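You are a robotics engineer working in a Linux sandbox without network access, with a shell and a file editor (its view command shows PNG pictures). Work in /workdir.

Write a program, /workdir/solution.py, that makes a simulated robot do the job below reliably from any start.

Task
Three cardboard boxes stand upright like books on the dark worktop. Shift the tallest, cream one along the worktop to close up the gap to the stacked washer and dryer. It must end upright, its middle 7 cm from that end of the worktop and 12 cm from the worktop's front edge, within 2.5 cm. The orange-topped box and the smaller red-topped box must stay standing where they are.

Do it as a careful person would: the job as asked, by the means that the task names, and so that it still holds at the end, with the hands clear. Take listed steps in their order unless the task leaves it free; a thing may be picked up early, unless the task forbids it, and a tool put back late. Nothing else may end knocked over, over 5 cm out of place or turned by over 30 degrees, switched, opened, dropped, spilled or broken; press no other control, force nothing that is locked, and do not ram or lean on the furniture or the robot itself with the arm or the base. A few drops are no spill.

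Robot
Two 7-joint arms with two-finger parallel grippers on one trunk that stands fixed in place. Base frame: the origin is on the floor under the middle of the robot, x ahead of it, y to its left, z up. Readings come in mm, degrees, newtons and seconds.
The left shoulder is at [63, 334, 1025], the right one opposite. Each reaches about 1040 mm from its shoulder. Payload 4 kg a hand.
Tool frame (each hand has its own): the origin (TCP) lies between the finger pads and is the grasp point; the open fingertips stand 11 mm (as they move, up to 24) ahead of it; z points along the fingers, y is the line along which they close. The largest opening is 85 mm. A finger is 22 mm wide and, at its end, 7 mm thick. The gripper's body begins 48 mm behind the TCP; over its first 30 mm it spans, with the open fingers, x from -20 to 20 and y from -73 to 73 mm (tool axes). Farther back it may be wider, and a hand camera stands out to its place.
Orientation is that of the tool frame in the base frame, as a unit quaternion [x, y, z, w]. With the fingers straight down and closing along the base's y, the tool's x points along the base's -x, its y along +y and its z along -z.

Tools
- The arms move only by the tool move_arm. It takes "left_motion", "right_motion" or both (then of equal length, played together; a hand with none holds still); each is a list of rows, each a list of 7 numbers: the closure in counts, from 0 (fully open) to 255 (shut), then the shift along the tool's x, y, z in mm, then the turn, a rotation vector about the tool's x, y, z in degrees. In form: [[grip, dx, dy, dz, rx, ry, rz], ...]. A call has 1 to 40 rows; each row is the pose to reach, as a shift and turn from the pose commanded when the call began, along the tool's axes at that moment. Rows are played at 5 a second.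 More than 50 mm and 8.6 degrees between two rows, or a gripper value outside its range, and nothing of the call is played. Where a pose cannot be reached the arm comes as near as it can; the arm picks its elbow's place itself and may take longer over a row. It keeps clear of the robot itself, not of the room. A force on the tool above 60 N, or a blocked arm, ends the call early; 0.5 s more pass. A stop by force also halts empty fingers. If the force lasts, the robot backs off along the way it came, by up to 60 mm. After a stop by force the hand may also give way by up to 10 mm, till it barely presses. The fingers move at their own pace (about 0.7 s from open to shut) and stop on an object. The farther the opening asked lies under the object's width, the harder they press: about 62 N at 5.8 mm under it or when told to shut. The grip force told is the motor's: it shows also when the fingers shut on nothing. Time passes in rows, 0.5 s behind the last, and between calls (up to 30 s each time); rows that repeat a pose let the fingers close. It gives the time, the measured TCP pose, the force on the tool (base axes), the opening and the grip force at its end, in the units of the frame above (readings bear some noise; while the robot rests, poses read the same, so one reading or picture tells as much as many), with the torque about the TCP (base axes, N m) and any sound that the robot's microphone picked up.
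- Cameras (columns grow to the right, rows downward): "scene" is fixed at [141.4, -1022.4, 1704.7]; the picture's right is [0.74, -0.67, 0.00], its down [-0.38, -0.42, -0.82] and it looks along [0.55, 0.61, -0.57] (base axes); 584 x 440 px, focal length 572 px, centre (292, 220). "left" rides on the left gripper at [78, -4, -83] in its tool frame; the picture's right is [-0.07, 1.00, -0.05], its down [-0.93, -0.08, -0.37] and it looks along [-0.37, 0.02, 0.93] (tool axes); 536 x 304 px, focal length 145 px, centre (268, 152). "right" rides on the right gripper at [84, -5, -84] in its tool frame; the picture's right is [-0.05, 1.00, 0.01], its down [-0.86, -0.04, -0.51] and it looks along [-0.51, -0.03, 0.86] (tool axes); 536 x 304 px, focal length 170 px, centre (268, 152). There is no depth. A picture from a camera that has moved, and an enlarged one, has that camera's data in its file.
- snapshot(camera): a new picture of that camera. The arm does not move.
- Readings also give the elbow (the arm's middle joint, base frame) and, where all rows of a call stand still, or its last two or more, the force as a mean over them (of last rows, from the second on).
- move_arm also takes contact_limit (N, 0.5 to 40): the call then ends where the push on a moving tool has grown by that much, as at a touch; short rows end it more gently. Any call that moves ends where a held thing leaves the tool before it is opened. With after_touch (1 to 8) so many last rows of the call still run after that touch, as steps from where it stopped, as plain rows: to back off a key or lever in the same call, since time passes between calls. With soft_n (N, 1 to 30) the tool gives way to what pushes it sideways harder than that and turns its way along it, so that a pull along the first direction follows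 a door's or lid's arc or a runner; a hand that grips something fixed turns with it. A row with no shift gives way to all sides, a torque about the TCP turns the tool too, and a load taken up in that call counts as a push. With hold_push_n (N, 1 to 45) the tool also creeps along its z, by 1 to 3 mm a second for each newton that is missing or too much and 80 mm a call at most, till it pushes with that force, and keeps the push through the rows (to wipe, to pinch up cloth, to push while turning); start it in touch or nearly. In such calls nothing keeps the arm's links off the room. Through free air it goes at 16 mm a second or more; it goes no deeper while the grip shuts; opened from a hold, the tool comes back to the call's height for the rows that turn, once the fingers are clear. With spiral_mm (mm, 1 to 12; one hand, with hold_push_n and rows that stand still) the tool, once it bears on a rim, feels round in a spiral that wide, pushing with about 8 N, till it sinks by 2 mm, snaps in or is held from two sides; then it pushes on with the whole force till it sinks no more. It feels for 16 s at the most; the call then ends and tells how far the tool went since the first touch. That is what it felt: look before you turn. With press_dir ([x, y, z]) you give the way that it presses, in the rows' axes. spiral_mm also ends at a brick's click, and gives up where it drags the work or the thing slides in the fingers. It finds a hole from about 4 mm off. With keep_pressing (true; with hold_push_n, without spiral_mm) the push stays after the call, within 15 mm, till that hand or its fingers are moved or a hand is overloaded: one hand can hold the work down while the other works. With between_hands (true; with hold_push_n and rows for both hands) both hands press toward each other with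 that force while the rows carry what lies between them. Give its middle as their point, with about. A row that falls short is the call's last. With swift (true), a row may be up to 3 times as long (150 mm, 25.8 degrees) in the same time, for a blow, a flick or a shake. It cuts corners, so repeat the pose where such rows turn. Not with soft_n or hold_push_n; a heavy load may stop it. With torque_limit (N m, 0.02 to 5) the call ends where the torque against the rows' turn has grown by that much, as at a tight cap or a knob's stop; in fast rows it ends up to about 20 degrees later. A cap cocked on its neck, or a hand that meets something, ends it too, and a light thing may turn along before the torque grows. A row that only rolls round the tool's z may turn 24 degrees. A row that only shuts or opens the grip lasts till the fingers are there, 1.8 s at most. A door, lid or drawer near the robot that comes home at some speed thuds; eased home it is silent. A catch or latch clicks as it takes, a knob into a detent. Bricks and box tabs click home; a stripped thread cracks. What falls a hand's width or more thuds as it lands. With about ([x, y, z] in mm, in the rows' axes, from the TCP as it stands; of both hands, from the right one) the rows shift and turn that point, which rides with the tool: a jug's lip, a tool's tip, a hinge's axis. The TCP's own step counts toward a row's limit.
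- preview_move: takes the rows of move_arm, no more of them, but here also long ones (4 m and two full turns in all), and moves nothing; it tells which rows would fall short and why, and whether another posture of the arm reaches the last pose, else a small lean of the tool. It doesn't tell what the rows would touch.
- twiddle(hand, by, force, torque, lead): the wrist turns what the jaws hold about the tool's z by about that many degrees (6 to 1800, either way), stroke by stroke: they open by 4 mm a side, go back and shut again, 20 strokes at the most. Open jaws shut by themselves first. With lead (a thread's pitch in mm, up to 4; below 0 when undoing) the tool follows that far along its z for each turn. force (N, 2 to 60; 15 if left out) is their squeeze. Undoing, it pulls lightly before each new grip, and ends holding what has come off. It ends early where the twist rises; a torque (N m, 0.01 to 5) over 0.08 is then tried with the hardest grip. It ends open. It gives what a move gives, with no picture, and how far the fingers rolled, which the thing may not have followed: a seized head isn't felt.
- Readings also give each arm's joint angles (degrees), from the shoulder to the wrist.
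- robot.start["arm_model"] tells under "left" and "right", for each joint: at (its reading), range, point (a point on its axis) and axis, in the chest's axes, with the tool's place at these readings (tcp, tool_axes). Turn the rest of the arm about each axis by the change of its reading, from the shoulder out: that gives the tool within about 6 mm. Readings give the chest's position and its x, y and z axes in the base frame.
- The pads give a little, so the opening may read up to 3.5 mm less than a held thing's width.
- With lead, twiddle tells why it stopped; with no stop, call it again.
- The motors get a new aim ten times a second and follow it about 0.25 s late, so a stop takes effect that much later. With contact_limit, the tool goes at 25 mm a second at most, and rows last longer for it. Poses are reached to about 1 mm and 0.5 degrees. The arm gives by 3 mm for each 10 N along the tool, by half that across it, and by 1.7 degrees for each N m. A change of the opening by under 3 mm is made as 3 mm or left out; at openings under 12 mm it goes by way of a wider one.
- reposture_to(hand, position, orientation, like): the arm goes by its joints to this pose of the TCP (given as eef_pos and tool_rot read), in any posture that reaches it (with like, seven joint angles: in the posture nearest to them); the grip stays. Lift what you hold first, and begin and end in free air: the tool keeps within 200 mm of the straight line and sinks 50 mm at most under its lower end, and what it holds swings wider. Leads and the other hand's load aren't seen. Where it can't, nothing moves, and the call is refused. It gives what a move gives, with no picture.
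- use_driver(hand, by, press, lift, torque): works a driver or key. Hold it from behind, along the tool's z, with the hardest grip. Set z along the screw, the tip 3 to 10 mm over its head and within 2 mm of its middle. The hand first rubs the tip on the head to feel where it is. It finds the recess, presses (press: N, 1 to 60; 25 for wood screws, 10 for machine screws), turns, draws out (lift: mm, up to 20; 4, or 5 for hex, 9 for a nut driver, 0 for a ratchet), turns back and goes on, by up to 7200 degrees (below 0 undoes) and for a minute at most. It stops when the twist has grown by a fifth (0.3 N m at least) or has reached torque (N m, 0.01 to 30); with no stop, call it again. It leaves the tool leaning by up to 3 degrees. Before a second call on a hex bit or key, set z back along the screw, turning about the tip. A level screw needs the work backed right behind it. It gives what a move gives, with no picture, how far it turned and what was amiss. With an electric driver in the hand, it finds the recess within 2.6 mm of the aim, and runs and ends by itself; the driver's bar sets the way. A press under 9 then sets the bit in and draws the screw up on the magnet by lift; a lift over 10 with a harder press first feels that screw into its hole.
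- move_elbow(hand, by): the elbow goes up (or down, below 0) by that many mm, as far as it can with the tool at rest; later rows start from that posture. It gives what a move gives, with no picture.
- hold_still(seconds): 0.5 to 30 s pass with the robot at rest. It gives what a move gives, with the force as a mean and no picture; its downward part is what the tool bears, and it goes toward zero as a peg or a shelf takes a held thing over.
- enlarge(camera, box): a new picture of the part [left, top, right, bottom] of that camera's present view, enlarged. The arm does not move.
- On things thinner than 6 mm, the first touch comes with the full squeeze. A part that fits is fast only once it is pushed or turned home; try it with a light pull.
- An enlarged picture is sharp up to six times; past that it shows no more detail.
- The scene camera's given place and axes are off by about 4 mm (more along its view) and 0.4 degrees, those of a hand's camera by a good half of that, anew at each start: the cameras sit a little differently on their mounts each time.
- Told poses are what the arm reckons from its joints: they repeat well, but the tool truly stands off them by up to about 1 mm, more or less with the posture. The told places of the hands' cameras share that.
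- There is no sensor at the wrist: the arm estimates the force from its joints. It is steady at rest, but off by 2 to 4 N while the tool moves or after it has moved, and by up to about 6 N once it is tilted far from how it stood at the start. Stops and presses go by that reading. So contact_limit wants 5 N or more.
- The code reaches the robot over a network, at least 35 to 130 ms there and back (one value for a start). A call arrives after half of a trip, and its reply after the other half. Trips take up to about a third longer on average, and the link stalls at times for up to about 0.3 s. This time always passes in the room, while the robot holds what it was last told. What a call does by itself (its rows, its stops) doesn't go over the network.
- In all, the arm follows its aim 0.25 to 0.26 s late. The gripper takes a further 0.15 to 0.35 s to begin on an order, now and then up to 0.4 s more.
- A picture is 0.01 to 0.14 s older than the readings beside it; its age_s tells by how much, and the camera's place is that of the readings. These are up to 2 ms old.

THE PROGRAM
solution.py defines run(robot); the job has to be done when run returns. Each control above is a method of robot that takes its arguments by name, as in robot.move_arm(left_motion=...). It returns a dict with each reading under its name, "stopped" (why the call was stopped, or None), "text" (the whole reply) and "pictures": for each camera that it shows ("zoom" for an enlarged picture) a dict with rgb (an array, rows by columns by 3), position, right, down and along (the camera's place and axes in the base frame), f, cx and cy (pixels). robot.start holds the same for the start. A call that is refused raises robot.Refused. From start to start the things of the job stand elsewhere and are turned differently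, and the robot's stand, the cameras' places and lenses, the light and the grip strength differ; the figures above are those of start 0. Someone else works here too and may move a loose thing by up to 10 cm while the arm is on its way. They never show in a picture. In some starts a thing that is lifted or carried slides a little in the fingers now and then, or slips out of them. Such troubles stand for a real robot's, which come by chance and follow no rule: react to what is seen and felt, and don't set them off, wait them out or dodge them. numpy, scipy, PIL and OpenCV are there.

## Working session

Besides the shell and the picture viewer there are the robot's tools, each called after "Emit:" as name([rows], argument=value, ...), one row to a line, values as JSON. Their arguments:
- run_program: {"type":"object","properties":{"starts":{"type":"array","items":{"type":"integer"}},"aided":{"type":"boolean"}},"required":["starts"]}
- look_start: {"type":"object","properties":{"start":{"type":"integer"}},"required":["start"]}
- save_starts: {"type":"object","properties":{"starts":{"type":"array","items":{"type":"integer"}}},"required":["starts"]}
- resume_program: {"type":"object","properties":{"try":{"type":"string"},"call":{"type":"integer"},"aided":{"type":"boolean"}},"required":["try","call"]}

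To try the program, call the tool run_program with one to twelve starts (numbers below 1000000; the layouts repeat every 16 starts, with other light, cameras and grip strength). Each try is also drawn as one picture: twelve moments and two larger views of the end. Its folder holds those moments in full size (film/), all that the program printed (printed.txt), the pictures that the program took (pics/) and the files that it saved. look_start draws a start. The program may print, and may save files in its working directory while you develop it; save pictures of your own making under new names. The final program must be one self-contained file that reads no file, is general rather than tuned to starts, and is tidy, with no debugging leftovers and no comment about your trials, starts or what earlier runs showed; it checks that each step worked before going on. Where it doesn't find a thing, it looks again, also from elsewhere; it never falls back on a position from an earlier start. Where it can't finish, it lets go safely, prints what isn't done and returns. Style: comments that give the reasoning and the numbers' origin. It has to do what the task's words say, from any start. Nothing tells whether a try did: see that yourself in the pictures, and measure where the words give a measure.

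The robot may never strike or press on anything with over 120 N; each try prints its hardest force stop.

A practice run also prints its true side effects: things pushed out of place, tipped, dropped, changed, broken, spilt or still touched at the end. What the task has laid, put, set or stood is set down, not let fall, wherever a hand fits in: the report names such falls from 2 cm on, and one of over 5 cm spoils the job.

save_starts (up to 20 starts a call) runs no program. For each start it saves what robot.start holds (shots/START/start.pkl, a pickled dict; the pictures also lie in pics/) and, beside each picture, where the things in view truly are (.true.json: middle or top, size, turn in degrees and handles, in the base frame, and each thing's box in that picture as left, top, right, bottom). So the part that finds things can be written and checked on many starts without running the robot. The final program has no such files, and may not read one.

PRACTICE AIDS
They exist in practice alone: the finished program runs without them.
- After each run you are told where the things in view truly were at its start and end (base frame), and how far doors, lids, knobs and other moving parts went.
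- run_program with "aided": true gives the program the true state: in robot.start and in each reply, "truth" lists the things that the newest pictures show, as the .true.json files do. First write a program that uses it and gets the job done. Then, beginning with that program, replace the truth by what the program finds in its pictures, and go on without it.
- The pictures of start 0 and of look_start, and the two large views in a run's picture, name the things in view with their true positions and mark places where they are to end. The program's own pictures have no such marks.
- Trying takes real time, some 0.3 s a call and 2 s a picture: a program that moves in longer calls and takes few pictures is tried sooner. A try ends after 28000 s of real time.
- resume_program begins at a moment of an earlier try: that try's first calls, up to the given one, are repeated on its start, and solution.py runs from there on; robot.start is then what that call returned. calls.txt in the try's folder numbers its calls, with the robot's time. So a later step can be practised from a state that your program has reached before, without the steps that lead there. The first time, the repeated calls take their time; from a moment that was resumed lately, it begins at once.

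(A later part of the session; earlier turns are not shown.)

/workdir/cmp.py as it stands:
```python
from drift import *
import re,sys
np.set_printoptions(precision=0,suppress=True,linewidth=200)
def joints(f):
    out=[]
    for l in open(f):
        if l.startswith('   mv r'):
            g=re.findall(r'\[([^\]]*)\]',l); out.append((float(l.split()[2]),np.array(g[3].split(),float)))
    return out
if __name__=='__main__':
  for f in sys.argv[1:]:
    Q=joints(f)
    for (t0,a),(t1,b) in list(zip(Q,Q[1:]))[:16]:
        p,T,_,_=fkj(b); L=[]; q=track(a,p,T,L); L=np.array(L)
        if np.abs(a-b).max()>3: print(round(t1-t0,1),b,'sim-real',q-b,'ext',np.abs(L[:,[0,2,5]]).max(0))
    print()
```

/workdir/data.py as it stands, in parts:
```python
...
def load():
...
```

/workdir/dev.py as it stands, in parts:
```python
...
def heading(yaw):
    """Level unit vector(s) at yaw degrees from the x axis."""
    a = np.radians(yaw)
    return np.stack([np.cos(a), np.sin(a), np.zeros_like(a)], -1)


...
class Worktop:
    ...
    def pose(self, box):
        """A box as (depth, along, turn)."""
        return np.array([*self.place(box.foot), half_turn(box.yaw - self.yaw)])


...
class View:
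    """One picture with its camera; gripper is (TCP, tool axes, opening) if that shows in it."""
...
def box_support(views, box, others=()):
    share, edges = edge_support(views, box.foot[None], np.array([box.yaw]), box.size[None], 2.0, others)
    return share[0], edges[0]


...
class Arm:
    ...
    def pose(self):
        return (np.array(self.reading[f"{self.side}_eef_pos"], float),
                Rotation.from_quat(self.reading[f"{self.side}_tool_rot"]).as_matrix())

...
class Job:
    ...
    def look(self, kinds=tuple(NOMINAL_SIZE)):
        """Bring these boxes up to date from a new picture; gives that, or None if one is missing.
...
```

Emit:
run_program(starts=[32,33,34,37,39,42,45,47], aided=true)

```text
start 32: the program ran to its end; ended at 96 s after 41 calls; force stops 0; side effects: none; picture: runs/011_start32/film.png
truly, at the start (base frame, mm): household box middle [827.0, -385.0, 997.0], turned -23.0 degrees; dark worktop top [792.0, -330.0, 904.0], turned -92.0 degrees; household box middle [840.0, 3.0, 974.0], turned 169.0 degrees; household box middle [717.0, -475.0, 964.0], turned -171.0 degrees; washing machine power button middle [673.0, 264.0, 836.0], slid to -0.0 (shut 0.0, open 3.0); washing machine start button middle [673.0, 264.0, 789.0], slid to -0.0 (shut 0.0, open 3.0)
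truly, at the end (base frame, mm): household box middle [792.0, 124.0, 997.0], turned -1.0 degrees; dark worktop top [792.0, -330.0, 904.0], turned -92.0 degrees; household box middle [840.0, 3.0, 974.0], turned 169.0 degrees; household box middle [717.0, -475.0, 964.0], turned -171.0 degrees; washing machine power button middle [673.0, 264.0, 836.0], slid to -0.0 (shut 0.0, open 3.0); washing machine start button middle [673.0, 264.0, 789.0], slid to -0.0 (shut 0.0, open 3.0); tumble dryer door middle [693.0, 531.0, 1379.0], turned to 0.0 degrees (shut 0.0, open 115.0); mini oven door middle [946.0, -99.0, 1116.0], turned to 0.0 degrees (shut 0.0, open 86.0); tumble dryer condenser door middle [696.0, 643.0, 991.0], turned to 0.0 degrees (shut 0.0, open 110.0)
truly, parts that move: washing machine power button slides from 0 (shut) to 3 (open) mm: -0 at the start, -0 to -0 on the way, -0 at the end; washing machine start button slides from 0 (shut) to 3 (open) mm: -0 at the start, -0 to -0 on the way, -0 at the end; tumble dryer door turns from 0 (shut) to 115 (open) degrees: 0 at the start, 0 to 0 on the way, 0 at the end; tumble dryer condenser door turns from 0 (shut) to 110 (open) degrees: 0 at the start, 0 to 0 on the way, 0 at the end; mini oven temperature dial turns from 0 (shut) to 240 (open) degrees: 0 at the start, 0 to 0 on the way, 0 at the end; mini oven door turns from 0 (shut) to 86 (open) degrees: 0 at the start, 0 to 0 on the way, 0 at the end; mini oven function dial turns from 0 (shut) to 140 (open) degrees: 0 at the start, 0 to 0 on the way, 0 at the end; mini oven timer dial turns from 0 (shut) to 240 (open) degrees: 0 at the start, 0 to 0 on the way, 0 at the end
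15 views; Done: the cream box stands 72 mm from the worktop's end and 120 mm from its front edge.

start 33: the program ran to its end; ended at 101 s after 41 calls; force stops 0; side effects: none; picture: runs/011_start33/film.png
truly, at the start (base frame, mm): household box middle [747.0, -360.0, 1005.0], turned -10.0 degrees; dark worktop top [802.0, -282.0, 909.0], turned -87.0 degrees; household box middle [849.0, -119.0, 981.0], turned -113.0 degrees; household box middle [798.0, -541.0, 971.0], turned 32.0 degrees; washing machine power button middle [633.0, 300.0, 841.0], slid to -0.0 (shut 0.0, open 3.0); washing machine start button middle [633.0, 300.0, 794.0], slid to -0.0 (shut 0.0, open 3.0)
truly, at the end (base frame, mm): household box middle [760.0, 175.0, 1005.0], turned 3.0 degrees; dark worktop top [802.0, -282.0, 909.0], turned -87.0 degrees; household box middle [849.0, -119.0, 981.0], turned -113.0 degrees; household box middle [798.0, -541.0, 971.0], turned 32.0 degrees; washing machine power button middle [633.0, 300.0, 841.0], slid to -0.0 (shut 0.0, open 3.0); tumble dryer door middle [630.0, 568.0, 1385.0], turned to 0.0 degrees (shut 0.0, open 115.0); tumble dryer condenser door middle [623.0, 680.0, 996.0], turned to 0.0 degrees (shut 0.0, open 110.0); washing machine start button middle [633.0, 300.0, 794.0], slid to -0.0 (shut 0.0, open 3.0); mini oven door middle [936.0, -39.0, 1121.0], turned to 0.0 degrees (shut 0.0, open 86.0)
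truly, parts that move: washing machine power button slides from 0 (shut) to 3 (open) mm: -0 at the start, -0 to -0 on the way, -0 at the end; washing machine start button slides from 0 (shut) to 3 (open) mm: -0 at the start, -0 to -0 on the way, -0 at the end; tumble dryer door turns from 0 (shut) to 115 (open) degrees: 0 at the start, 0 to 0 on the way, 0 at the end; tumble dryer condenser door turns from 0 (shut) to 110 (open) degrees: 0 at the start, 0 to 0 on the way, 0 at the end; mini oven door turns from 0 (shut) to 86 (open) degrees: 0 at the start, 0 to 0 on the way, 0 at the end; mini oven temperature dial turns from 0 (shut) to 240 (open) degrees: 0 at the start, 0 to 0 on the way, 0 at the end; mini oven function dial turns from 0 (shut) to 140 (open) degrees: 0 at the start, 0 to 0 on the way, 0 at the end; mini oven timer dial turns from 0 (shut) to 240 (open) degrees: 0 at the start, 0 to 0 on the way, 0 at the end
15 views; Done: the cream box stands 71 mm from the worktop's end and 120 mm from its front edge.

start 34: the program ran to its end; ended at 99 s after 41 calls; force stops 0; side effects: none; picture: runs/011_start34/film.png
truly, at the start (base frame, mm): household box middle [771.0, -384.0, 997.0], turned -18.0 degrees; dark worktop top [815.0, -294.0, 902.0], turned -86.0 degrees; household box middle [754.0, -95.0, 973.0], turned -41.0 degrees; household box middle [858.0, -460.0, 964.0], turned 150.0 degrees; washing machine power button middle [639.0, 286.0, 834.0], slid to -0.0 (shut 0.0, open 3.0); washing machine start button middle [639.0, 286.0, 787.0], slid to -0.0 (shut 0.0, open 3.0)
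truly, at the end (base frame, mm): household box middle [771.0, 163.0, 997.0], turned 3.0 degrees; dark worktop top [815.0, -294.0, 902.0], turned -86.0 degrees; household box middle [754.0, -95.0, 973.0], turned -41.0 degrees; household box middle [858.0, -460.0, 964.0], turned 150.0 degrees; tumble dryer door middle [633.0, 554.0, 1378.0], turned to 0.0 degrees (shut 0.0, open 115.0); tumble dryer condenser door middle [625.0, 665.0, 990.0], turned to 0.0 degrees (shut 0.0, open 110.0); washing machine start button middle [639.0, 286.0, 787.0], slid to -0.0 (shut 0.0, open 3.0); mini oven door middle [946.0, -49.0, 1114.0], turned to 0.0 degrees (shut 0.0, open 86.0)
truly, parts that move: washing machine power button slides from 0 (shut) to 3 (open) mm: -0 at the start, -0 to -0 on the way, -0 at the end; washing machine start button slides from 0 (shut) to 3 (open) mm: -0 at the start, -0 to -0 on the way, -0 at the end; tumble dryer door turns from 0 (shut) to 115 (open) degrees: 0 at the start, 0 to 0 on the way, 0 at the end; tumble dryer condenser door turns from 0 (shut) to 110 (open) degrees: 0 at the start, 0 to 0 on the way, 0 at the end; mini oven door turns from 0 (shut) to 86 (open) degrees: 0 at the start, 0 to 0 on the way, 0 at the end; mini oven temperature dial turns from 0 (shut) to 240 (open) degrees: 0 at the start, 0 to 0 on the way, 0 at the end; mini oven function dial turns from 0 (shut) to 140 (open) degrees: 0 at the start, 0 to 0 on the way, 0 at the end; mini oven timer dial turns from 0 (shut) to 240 (open) degrees: 0 at the start, 0 to 0 on the way, 0 at the end
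15 views; Done: the cream box stands 68 mm from the worktop's end and 120 mm from its front edge.

start 37: the program ran to its end; ended at 82 s after 34 calls; force stops 0; side effects: none; picture: runs/011_start37/film.png
truly, at the start (base frame, mm): household box middle [844.0, -209.0, 997.0], turned -34.0 degrees; dark worktop top [820.0, -403.0, 904.0], turned -95.0 degrees; household box middle [870.0, -60.0, 974.0], turned 17.0 degrees; household box middle [880.0, -551.0, 965.0], turned -60.0 degrees; washing machine power button middle [737.0, 197.0, 836.0], slid to -0.0 (shut 0.0, open 3.0); washing machine start button middle [737.0, 197.0, 789.0], slid to -0.0 (shut 0.0, open 3.0)
truly, at the end (base frame, mm): household box middle [852.0, 54.0, 997.0], turned -5.0 degrees; dark worktop top [820.0, -403.0, 904.0], turned -95.0 degrees; household box middle [870.0, -60.0, 974.0], turned 17.0 degrees; household box middle [880.0, -551.0, 965.0], turned -60.0 degrees; washing machine power button middle [737.0, 197.0, 836.0], slid to -0.0 (shut 0.0, open 3.0); washing machine start button middle [737.0, 197.0, 789.0], slid to -0.0 (shut 0.0, open 3.0); mini oven door middle [988.0, -182.0, 1116.0], turned to 0.0 degrees (shut 0.0, open 86.0)
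truly, parts that move: washing machine power button slides from 0 (shut) to 3 (open) mm: -0 at the start, -0 to -0 on the way, -0 at the end; washing machine start button slides from 0 (shut) to 3 (open) mm: -0 at the start, -0 to -0 on the way, -0 at the end; mini oven door turns from 0 (shut) to 86 (open) degrees: 0 at the start, 0 to 0 on the way, 0 at the end; mini oven function dial turns from 0 (shut) to 140 (open) degrees: 0 at the start, 0 to 0 on the way, 0 at the end; mini oven temperature dial turns from 0 (shut) to 240 (open) degrees: 0 at the start, 0 to 0 on the way, 0 at the end; mini oven timer dial turns from 0 (shut) to 240 (open) degrees: 0 at the start, 0 to 0 on the way, 0 at the end; mini oven rack slides from 0 (shut) to 140 (open) mm: 0 at the start, 0 to 0 on the way, 0 at the end; worktop drawer slides from 0 (shut) to 400 (open) mm: 0 at the start, 0 to 0 on the way, 0 at the end
12 views; Done: the cream box stands 71 mm from the worktop's end and 128 mm from its front edge.

start 39: the program ran to its end; ended at 93 s after 40 calls; force stops 0; side effects: none; picture: runs/011_start39/film.png
truly, at the start (base frame, mm): household box middle [848.0, -368.0, 1000.0], turned -12.0 degrees; household box middle [745.0, -250.0, 977.0], turned -93.0 degrees; household box middle [884.0, -561.0, 968.0], turned -48.0 degrees; washing machine power button middle [668.0, 313.0, 839.0], slid to -0.0 (shut 0.0, open 3.0); washing machine start button middle [668.0, 313.0, 792.0], slid to -0.0 (shut 0.0, open 3.0)
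truly, at the end (base frame, mm): household box middle [800.0, 191.0, 1000.0], turned 4.0 degrees; dark worktop top [849.0, -265.0, 907.0], turned -86.0 degrees; household box middle [745.0, -250.0, 977.0], turned -93.0 degrees; household box middle [884.0, -561.0, 968.0], turned -48.0 degrees; washing machine power button middle [668.0, 313.0, 839.0], slid to -0.0 (shut 0.0, open 3.0); tumble dryer door middle [660.0, 581.0, 1383.0], turned to 0.0 degrees (shut 0.0, open 115.0); washing machine start button middle [668.0, 313.0, 792.0], slid to -0.0 (shut 0.0, open 3.0); mini oven door middle [978.0, -19.0, 1119.0], turned to 0.0 degrees (shut 0.0, open 86.0); tumble dryer condenser door middle [650.0, 693.0, 994.0], turned to 0.0 degrees (shut 0.0, open 110.0)
truly, parts that move: washing machine power button slides from 0 (shut) to 3 (open) mm: -0 at the start, -0 to -0 on the way, -0 at the end; washing machine start button slides from 0 (shut) to 3 (open) mm: -0 at the start, -0 to -0 on the way, -0 at the end; tumble dryer condenser door turns from 0 (shut) to 110 (open) degrees: 0 at the start, 0 to 0 on the way, 0 at the end; tumble dryer door turns from 0 (shut) to 115 (open) degrees: 0 at the start, 0 to 0 on the way, 0 at the end; mini oven door turns from 0 (shut) to 86 (open) degrees: 0 at the start, 0 to 0 on the way, 0 at the end; mini oven temperature dial turns from 0 (shut) to 240 (open) degrees: 0 at the start, 0 to 0 on the way, 0 at the end; mini oven function dial turns from 0 (shut) to 140 (open) degrees: 0 at the start, 0 to 0 on the way, 0 at the end; mini oven timer dial turns from 0 (shut) to 240 (open) degrees: 0 at the start, 0 to 0 on the way, 0 at the end
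15 views; Done: the cream box stands 71 mm from the worktop's end and 120 mm from its front edge.

start 42: the program ran to its end; ended at 84 s after 36 calls; force stops 0; side effects: none; picture: runs/011_start42/film.png
truly, at the start (base frame, mm): household box middle [684.0, -340.0, 1001.0], turned 3.0 degrees; dark worktop top [806.0, -353.0, 904.0], turned -89.0 degrees; household box middle [876.0, -110.0, 976.0], turned -77.0 degrees; household box middle [712.0, -465.0, 967.0], turned -47.0 degrees
truly, at the end (base frame, mm): household box middle [781.0, 102.0, 1001.0], turned 1.0 degrees; dark worktop top [806.0, -353.0, 904.0], turned -89.0 degrees; household box middle [876.0, -110.0, 976.0], turned -77.0 degrees; household box middle [712.0, -465.0, 967.0], turned -47.0 degrees; washing machine power button middle [654.0, 233.0, 836.0], slid to -0.0 (shut 0.0, open 3.0); tumble dryer door middle [659.0, 501.0, 1380.0], turned to 0.0 degrees (shut 0.0, open 115.0); tumble dryer condenser door middle [655.0, 613.0, 991.0], turned to 0.0 degrees (shut 0.0, open 110.0); washing machine start button middle [654.0, 233.0, 789.0], slid to -0.0 (shut 0.0, open 3.0); mini oven door middle [947.0, -114.0, 1116.0], turned to 0.0 degrees (shut 0.0, open 86.0)
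truly, parts that move: tumble dryer door turns from 0 (shut) to 115 (open) degrees: 0 at the start, 0 to 0 on the way, 0 at the end; tumble dryer condenser door turns from 0 (shut) to 110 (open) degrees: 0 at the start, 0 to 0 on the way, 0 at the end; mini oven door turns from 0 (shut) to 86 (open) degrees: 0 at the start, 0 to 0 on the way, 0 at the end; mini oven function dial turns from 0 (shut) to 140 (open) degrees: 0 at the start, 0 to 0 on the way, 0 at the end; mini oven temperature dial turns from 0 (shut) to 240 (open) degrees: 0 at the start, 0 to 0 on the way, 0 at the end; mini oven timer dial turns from 0 (shut) to 240 (open) degrees: 0 at the start, 0 to 0 on the way, 0 at the end; worktop drawer slides from 0 (shut) to 400 (open) mm: 0 at the start, 0 to 0 on the way, 0 at the end; mini oven rack slides from 0 (shut) to 140 (open) mm: 0 at the start, 0 to 0 on the way, 0 at the end
13 views; Done: the cream box stands 71 mm from the worktop's end and 120 mm from its front edge.

start 45: the program ran to its end; ended at 73 s after 28 calls; force stops 0; side effects: none; picture: runs/011_start45/film.png
truly, at the start (base frame, mm): household box middle [671.0, -54.0, 998.0], turned -25.0 degrees; dark worktop top [753.0, -420.0, 899.0], turned -95.0 degrees; household box middle [672.0, -240.0, 973.0], turned -113.0 degrees; household box middle [668.0, -578.0, 963.0], turned -117.0 degrees
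truly, at the end (base frame, mm): household box middle [779.0, 35.0, 998.0], turned -4.0 degrees; dark worktop top [753.0, -420.0, 899.0], turned -95.0 degrees; household box middle [672.0, -240.0, 973.0], turned -113.0 degrees; household box middle [668.0, -578.0, 963.0], turned -117.0 degrees; washing machine power button middle [673.0, 180.0, 831.0], slid to -0.0 (shut 0.0, open 3.0); washing machine start button middle [673.0, 180.0, 784.0], slid to -0.0 (shut 0.0, open 3.0); tumble dryer door middle [710.0, 446.0, 1374.0], turned to 0.0 degrees (shut 0.0, open 115.0); mini oven door middle [922.0, -200.0, 1111.0], turned to 0.0 degrees (shut 0.0, open 86.0); tumble dryer condenser door middle [720.0, 557.0, 986.0], turned to 0.0 degrees (shut 0.0, open 110.0)
truly, parts that move: tumble dryer door turns from 0 (shut) to 115 (open) degrees: 0 at the start, 0 to 0 on the way, 0 at the end; tumble dryer condenser door turns from 0 (shut) to 110 (open) degrees: 0 at the start, 0 to 0 on the way, 0 at the end; mini oven temperature dial turns from 0 (shut) to 240 (open) degrees: 0 at the start, 0 to 0 on the way, 0 at the end; mini oven function dial turns from 0 (shut) to 140 (open) degrees: 0 at the start, 0 to 0 on the way, 0 at the end; mini oven door turns from 0 (shut) to 86 (open) degrees: 0 at the start, 0 to 0 on the way, 0 at the end; washing machine power button slides from 0 (shut) to 3 (open) mm: -0 at the start, -0 to -0 on the way, -0 at the end; washing machine start button slides from 0 (shut) to 3 (open) mm: -0 at the start, -0 to -0 on the way, -0 at the end; mini oven rack slides from 0 (shut) to 140 (open) mm: 0 at the start, 0 to 0 on the way, 0 at the end
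9 views; Done: the cream box stands 74 mm from the worktop's end and 120 mm from its front edge.

start 47: the program ran to its end; ended at 91 s after 37 calls; force stops 0; side effects: none; picture: runs/011_start47/film.png
truly, at the start (base frame, mm): household box middle [804.0, -168.0, 1012.0], turned -8.0 degrees; dark worktop top [775.0, -315.0, 915.0], turned -90.0 degrees; household box middle [787.0, -43.0, 988.0], turned 23.0 degrees; household box middle [684.0, -750.0, 978.0], turned 150.0 degrees
truly, at the end (base frame, mm): household box middle [760.0, 143.0, 1012.0], turned 0.0 degrees; dark worktop top [775.0, -315.0, 915.0], turned -90.0 degrees; household box middle [787.0, -43.0, 988.0], turned 23.0 degrees; household box middle [684.0, -750.0, 978.0], turned 150.0 degrees; washing machine power button middle [638.0, 275.0, 847.0], slid to -0.0 (shut 0.0, open 3.0); tumble dryer door middle [650.0, 542.0, 1391.0], turned to 0.0 degrees (shut 0.0, open 115.0); tumble dryer condenser door middle [649.0, 654.0, 1003.0], turned to 0.0 degrees (shut 0.0, open 110.0); washing machine start button middle [638.0, 275.0, 800.0], slid to -0.0 (shut 0.0, open 3.0); mini oven door middle [922.0, -80.0, 1127.0], turned to 0.0 degrees (shut 0.0, open 86.0)
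truly, parts that move: tumble dryer door turns from 0 (shut) to 115 (open) degrees: 0 at the start, 0 to 0 on the way, 0 at the end; tumble dryer condenser door turns from 0 (shut) to 110 (open) degrees: 0 at the start, 0 to 0 on the way, 0 at the end; mini oven temperature dial turns from 0 (shut) to 240 (open) degrees: 0 at the start, 0 to 0 on the way, 0 at the end; mini oven door turns from 0 (shut) to 86 (open) degrees: 0 at the start, 0 to 0 on the way, 0 at the end; mini oven function dial turns from 0 (shut) to 140 (open) degrees: 0 at the start, 0 to 0 on the way, 0 at the end; mini oven timer dial turns from 0 (shut) to 240 (open) degrees: 0 at the start, 0 to 0 on the way, 0 at the end; mini oven rack slides from 0 (shut) to 140 (open) mm: 0 at the start, 0 to 0 on the way, 0 at the end; worktop drawer slides from 0 (shut) to 400 (open) mm: 0 at the start, 0 to 0 on the way, 0 at the end
13 views; Done: the cream box stands 69 mm from the worktop's end and 120 mm from its front edge.
```

```bash
cd /workdir; python rep.py 011
```

```text
32 err (-4, -6) moved [] None 0 stops 0 sq 24.1 inhand 3.7 0.65 poserr 1.8 J2 -70.0 J6 11.0 53.0 gap 22.0
33 err (-7, -1) moved [] None 0 stops 0 sq 33.3 inhand 1.2 0.95 poserr 3.4 J2 54.0 J6 75.0 100.0 gap 22.0
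34 err (-3, -1) moved [] None 0 stops 0 sq 43.5 inhand 5.0 0.95 poserr 2.1 J2 -73.0 J6 31.0 57.0 gap 19.9
37 err (0, -2) moved [] None 0 stops 0 sq 23.6 inhand 4.9 0.76 poserr 1.5 J2 -62.0 J6 30.0 60.0 gap 22.0
39 err (-5, -2) moved [] None 0 stops 0 sq 20.6 inhand 1.6 0.94 poserr 2.0 J2 -74.0 J6 40.0 59.0 gap 22.0
42 err (-3, -4) moved [] None 0 stops 0 sq 24.8 inhand 1.4 0.91 poserr 1.8 J2 45.0 J6 51.0 91.0 gap 22.0
45 err (-8, -4) moved [] None 0 stops 0 sq 27.6 inhand 2.4 0.97 poserr 1.4 J2 -84.0 J6 54.0 66.0 gap 22.0
47 err (-5, -2) moved [] None 0 stops 0 sq 23.2 inhand 3.1 0.9 poserr 1.3 J2 -50.0 J6 -12.0 51.0 gap 19.6
```

```bash
cd /workdir && for s in 37 32 34; do echo == $s; sed -n '/VIEW 6/,$p' runs/011_start$s/debug.txt | grep -v "look orange\|look red\|^leg" | sed -E 's/(VIEW [0-9]+ \[\([^)]*\)).*/\1/; s/ \[[-0-9. ]*\] *$//' | cut -c1-130 | head -26; done
```

```text
== 37
 VIEW 6 [([844.0, -209.0, 997.0], -34.0, 0)
   look cream (array([ 845. , -211.8,  899.9]), -34.5) (0.99, 6.3)
   mv r 49.5 [ 818.5 -193.4 1073.7] [ 0.1 -0.1 -0.3] 0.22 F [-0.7, 0.8, -1.7] w 47.2 0.1
   mv r 51.0 [ 818.7 -193.6 1073.9] [ 0.3 -0.3 -0.1] 0.22 F [-0.9, 1.0, -2.2] w 41.6 11.2
   mv r 53.1 [ 818.6 -193.4 1073.9] [ 0.2 -0.1 -0.1] 0.2 F [-1.0, 0.8, -2.3] w 41.6 22.8
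   mv r 58.2 [ 749.2 -121.5 1076.5] [ 0.2 -0.3  0.5] 0.29 F [1.2, -0.2, 0.7] w 41.6 23.4
 VIEW 7 [([776.0, -142.0, 997.0], -36.0, 0)
   inhand [ 3.4 -2.7] [0.99, 4.44]
   mv r 62.9 [ 716.6  -44.4 1076.9] [-0.2 -1.5  0.9] 0.31 F [0.6, -0.7, 2.7] w 41.6 22.8
 VIEW 8 [([744.0, -65.0, 997.0], -36.0, 1)
   inhand [ 3.7 -3.7] [0.76, 4.44]
   mv r 66.9 [ 730.1   18.8 1076.4] [ 0.4 -1.   0.4] 0.4 F [0.7, 0.0, 1.5] w 41.6 23.3
 VIEW 9 [([760.0, 4.0, 997.0], -27.0, 0)
   inhand [ 3.9 -2.6] [0.85, 4.44]
   mv r 72.0 [ 783.4   34.1 1076.2] [-0.5  0.7  0.2] 0.12 F [-1.1, 0.4, -4.1] w 41.6 23.6
 VIEW 10 [([819.0, 31.0, 999.0], -5.0, 0)
   inhand [ 4.9 -1.3] [1.0, 4.58]
   mv r 75.5 [ 816.1   57.3 1075.7] [-0.1  0.1 -0.3] 0.14 F [-0.3, -0.2, -6.2] w 41.6 22.5
   mv r 76.2 [ 816.    57.6 1074.4] [-0.2  0.4  1.4] 0.24 F [-0.1, -0.4, -4.2] w 41.6 22.9
   mv r 78.0 [ 816.2   57.4 1073.7] [-0.   0.2  0.7] 0.23 F [-0.2, -0.4, -3.3] w 69.3 0.1
   mv r 79.9 [ 751.5   63.2 1110.4] [-0.1  0.  -0.1] 0.12 F [-0.9, -0.1, -2.2] w 69.3 0.0
   mv r 81.3 [ 652.4   72.2 1167.9] [ 0.  -0.1 -0.1] 0.23 F [1.0, 0.2, -2.0] w 85.0 0.1
   mv r 82.1 [ 652.5   72.3 1168.8] [ 0.7 -0.  -0.2] 0.19 F [0.6, -0.1, -2.2] w 85.0 0.0
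 VIEW 11 [([852.0, 54.0, 997.0], -5.0, 0)
   look cream (array([856.5,  52.1, 899.9]), -5.6) (0.95, 6.3)
Done: the cream box stands 71 mm from the worktop's end and 128 mm from its front edge.
== 32
 VIEW 6 [([827.0, -385.0, 997.0], -23.0, 0)
   look cream (array([ 824.6, -386.8,  903.4]), -23.1) (0.98, 5.3)
   mv r 51.8 [ 793.5 -374.  1075.3] [-0.6 -0.   0.6] 0.31 F [-0.9, -2.3, -0.2] w 47.4 0.0
   mv r 53.3 [ 793.5 -373.8 1075.4] [-0.6  0.2  0.7] 0.39 F [-1.4, -2.3, -0.4] w 41.6 8.5
   mv r 55.0 [ 794.3 -374.  1075.5] [ 0.2 -0.   0.8] 0.23 F [-0.1, -1.1, -0.1] w 41.3 23.9
   mv r 59.2 [ 772.8 -301.8 1076.2] [-0.1  0.3 -0.5] 0.11 F [-1.0, -2.5, -2.5] w 41.3 23.7
 VIEW 7 [([806.0, -317.0, 998.0], -25.0, 0)
   inhand [-0.5 -2.6] [0.89, 4.24]
   mv r 63.4 [ 774.6 -226.9 1076.4] [-0.3  0.2 -0.3] 0.27 F [1.4, -2.9, -2.4] w 41.3 23.7
 VIEW 8 [([807.0, -242.0, 998.0], -25.0, 0)
   inhand [ 0.9 -2.6] [0.98, 4.84]
   mv r 67.5 [ 774.9 -161.4 1075.8] [-0.2  0.6 -0.9] 0.28 F [-1.8, -2.4, -3.6] w 41.3 23.6
 VIEW 9 [([809.0, -173.0, 998.0], -18.0, 0)
   inhand [ 0.2 -2.6] [0.96, 4.84]
   mv r 72.7 [ 715.2 -109.3 1076.1] [ 0.1 -0.3 -0.6] 0.2 F [0.8, -1.9, -2.8] w 41.3 23.9
 VIEW 10 [([751.0, -110.0, 998.0], -1.0, 0)
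   inhand [-0.6 -3.7] [0.94, 3.44]
   mv r 77.5 [ 666.9  -32.3 1077. ] [-0.4  0.4  0.3] 0.25 F [-0.2, -2.0, -2.2] w 41.3 24.0
 VIEW 11 [([703.0, -33.0, 999.0], -1.0, 0)
   inhand [ 0.7 -1.8] [0.65, 3.84]
   mv r 81.7 [ 673.3   42.2 1076.4] [-0.5  0.1 -0.3] 0.12 F [-0.3, -2.2, -2.4] w 41.3 23.5
 VIEW 12 [([709.0, 42.0, 998.0], -1.0, 0)
   inhand [ 0.7 -2.9] [0.66, 4.84]
   mv r 86.3 [ 725.5  100.4 1076.3] [-0.1 -0.4 -0.4] 0.06 F [-1.9, -1.3, -3.4] w 41.3 24.1
 VIEW 13 [([762.0, 100.0, 998.0], -1.0, 0)
   inhand [ 1.1 -3. ] [0.98, 4.64]
== 34
 VIEW 6 [([771.0, -384.0, 997.0], -18.0, 0)
   look cream (array([ 772.8, -381.2,  904.1]), -17.8) (0.92, 4.1)
   mv r 52.6 [ 740.9 -371.4 1078.3] [ 0.2 -0.4 -0.3] 0.14 F [1.1, -1.0, -0.5] w 47.4 0.5
   mv r 54.2 [ 740.6 -371.6 1078.6] [-0.1 -0.6  0. ] 0.35 F [1.7, -1.1, 0.6] w 41.9 17.7
   mv r 55.6 [ 740.7 -370.7 1078.4] [-0.   0.3 -0.2] 0.2 F [1.7, -1.3, 0.6] w 41.6 43.5
   mv r 59.6 [ 731.2 -297.7 1079. ] [ 0.4  0.2 -1.6] 0.2 F [1.0, -0.3, -6.3] w 41.6 42.8
 VIEW 7 [([762.0, -309.0, 997.0], -19.0, 0)
   inhand [-1.2  4.5] [0.96, 2.78]
   mv r 64.7 [ 776.1 -252.1 1078.5] [ 0.8 -0.3 -2.1] 0.29 F [-0.3, -2.2, -6.1] w 41.6 43.0
 VIEW 8 [([808.0, -250.0, 997.0], 4.0, 0)
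   inhand [-2.4  4.5] [0.95, 2.58]
   mv r 69.9 [ 829.5 -172.9 1078.5] [ 0.3  0.3 -2.1] 0.28 F [0.3, -0.6, -7.0] w 41.6 43.2
 VIEW 9 [([862.0, -171.0, 997.0], 4.0, 0)
   inhand [-2.5  4.9] [0.97, 2.78]
   mv r 74.2 [ 840.9  -96.9 1078.8] [ 0.6  0.4 -1.8] 0.22 F [1.5, -1.9, -5.5] w 41.6 42.5
 VIEW 10 [([873.0, -95.0, 997.0], 4.0, 0)
   inhand [-1.3  5. ] [0.97, 2.78]
   mv r 78.6 [ 814.1  -23.5 1078.7] [ 0.4  0.4 -1.9] 0.28 F [0.5, 0.2, -7.2] w 41.6 42.6
 VIEW 11 [([846.0, -22.0, 997.0], 4.0, 0)
   inhand [-1.2  4.5] [0.99, 2.84]
   mv r 82.8 [ 800.8   50.9 1079. ] [ 0.2  0.4 -1.6] 0.28 F [1.3, -1.2, -6.9] w 41.6 43.0
 VIEW 12 [([833.0, 53.0, 997.0], 4.0, 0)
   inhand [-0.9  4.5] [0.99, 2.84]
   mv r 87.5 [ 756.5  122.5 1078.7] [ 0.7 -0.2 -1.9] 0.28 F [-0.3, 0.3, -7.4] w 41.6 42.8
 VIEW 13 [([789.0, 125.0, 997.0], 4.0, 0)
   inhand [-0.5  4.1] [0.97, 2.84]
```

```bash
cd /workdir && cat > tmove.py <<'EOF'
import sys,glob,re,pickle,numpy as np
from numpy import array
from collections import Counter
import dev as D
from dev import Box,Worktop
from scipy.spatial.transform import Rotation as R
def mk(v):
    r=v['r']; return D.View(v['pic'],(np.array(r['right_eef_pos']),R.from_quat(r['right_tool_rot']).as_matrix(),r['right_gripper_width']))
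def state(d):
    L=open(d+'/debug.txt').read().split('\n')
    B={b.kind:b for b in [eval(l[5:l.rindex(' (')]) for l in L if l.startswith('find')]}
    W=eval([l for l in L if l.startswith('rough')][0].split('fine ')[1]); return W,B,pickle.load(open(d+'/log.pkl','rb'))
if __name__=='__main__':
  rng=np.random.default_rng(int(sys.argv[1])); C=Counter()
  for d in sorted(glob.glob('runs/01[01]_*')+glob.glob('runs/008_start[8]')+glob.glob('runs/008_start11'))[int(sys.argv[1])::2]:
    W,B,log=state(d)
    for i in (4,5,6):
        view=mk(log[i])
        for kind in ('cream','cream','cream','orange','orange','red'):
            while True:
                prior=D.replace(B[kind],foot=B[kind].foot+rng.uniform(12,100)*D.heading(rng.uniform(0,360)),yaw=B[kind].yaw+rng.uniform(-25,25))
                if all(np.linalg.norm(prior.foot-b.foot)>85 for k,b in B.items() if k!=kind) and 10<W.pose(prior)[0]<220: break
            J=object.__new__(D.Job); J.worktop=W; J.boxes={**B,kind:prior}; J.missed_at={}; J.box_missing=False
            J.arm=type('A',(),{'view':lambda s:view})()
            import io,contextlib; o=io.StringIO()
            with contextlib.redirect_stdout(o): r=J.look()
            e={k:round(np.linalg.norm(J.boxes[k].foot-B[k].foot)) for k in B}
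            res='none' if r is None else 'ok' if max(e.values())<9 else 'WRONG'
            C[kind,i,res]+=1
            if res=='WRONG': print(d[5:],i,kind,e,'true vis',np.round(D.box_support([view],B[kind],[b for k,b in B.items() if k!=kind]),1),[l.split(') (')[-1] for l in o.getvalue().split('\n') if kind in l])
  print(sorted(C.items()))
EOF
(python tmove.py 0 > a.txt & python tmove.py 1 > b.txt; wait; cat a.txt b.txt)
```

```text
010_start12 6 orange {'cream': 1, 'orange': 16, 'red': 1} true vis [0.6 1.7] ['0.7, 1.7)']
010_start12 6 orange {'cream': 1, 'orange': 14, 'red': 1} true vis [0.6 1.7] ['0.32, 1.5)']
011_start37 6 orange {'cream': 1, 'orange': 71, 'red': 7} true vis [0.7 1.7] ['0.0, 0.0)']
011_start37 6 orange {'cream': 1, 'orange': 53, 'red': 7} true vis [0.7 1.7] ['0.0, 0.0)']
011_start47 5 red {'cream': 2, 'orange': 1, 'red': 27} true vis [0. 0.] ['0.0, 0.0)']
011_start47 6 red {'cream': 1, 'orange': 0, 'red': 29} true vis [0. 0.] ['0.0, 0.0)']
[(('cream', 4, 'ok'), 18), (('cream', 5, 'ok'), 18), (('cream', 6, 'ok'), 18), (('orange', 4, 'ok'), 12), (('orange', 5, 'none'), 2), (('orange', 5, 'ok'), 10), (('orange', 6, 'WRONG'), 4), (('orange', 6, 'ok'), 8), (('red', 4, 'none'), 1), (('red', 4, 'ok'), 5), (('red', 5, 'WRONG'), 1), (('red', 5, 'ok'), 5), (('red', 6, 'WRONG'), 1), (('red', 6, 'ok'), 5)]
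011_start32 5 orange {'cream': 2, 'orange': 13, 'red': 0} true vis [0.8 1. ] ['1.0, 1.0)']
011_start32 5 orange {'cream': 2, 'orange': 21, 'red': 0} true vis [0.8 1. ] ['0.75, 0.8)']
011_start32 6 orange {'cream': 2, 'orange': 49, 'red': 0} true vis [0. 0.] ['0.0, 0.2)']
011_start32 6 orange {'cream': 2, 'orange': 64, 'red': 0} true vis [0. 0.] ['0.02, 0.8)']
011_start32 6 red {'cream': 2, 'orange': 0, 'red': 44} true vis [0.8 1. ] ['0.0, 0.0)']
011_start34 6 orange {'cream': 1, 'orange': 100, 'red': 0} true vis [0.5 1.9] ['0.72, 1.7)']
011_start39 5 orange {'cream': 2, 'orange': 75, 'red': 4} true vis [0.9 1.6] ['0.05, 1.1)']
011_start39 6 orange {'cream': 2, 'orange': 22, 'red': 2} true vis [0. 0.] ['0.0, 0.0)']
011_start39 6 orange {'cream': 2, 'orange': 65, 'red': 2} true vis [0. 0.] ['0.0, 0.2)']
[(('cream', 4, 'ok'), 15), (('cream', 5, 'ok'), 15), (('cream', 6, 'ok'), 15), (('orange', 4, 'ok'), 10), (('orange', 5, 'WRONG'), 3), (('orange', 5, 'none'), 1), (('orange', 5, 'ok'), 6), (('orange', 6, 'WRONG'), 5), (('orange', 6, 'none'), 3), (('orange', 6, 'ok'), 2), (('red', 4, 'ok'), 5), (('red', 5, 'ok'), 5), (('red', 6, 'WRONG'), 1), (('red', 6, 'none'), 1), (('red', 6, 'ok'), 3)]
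```

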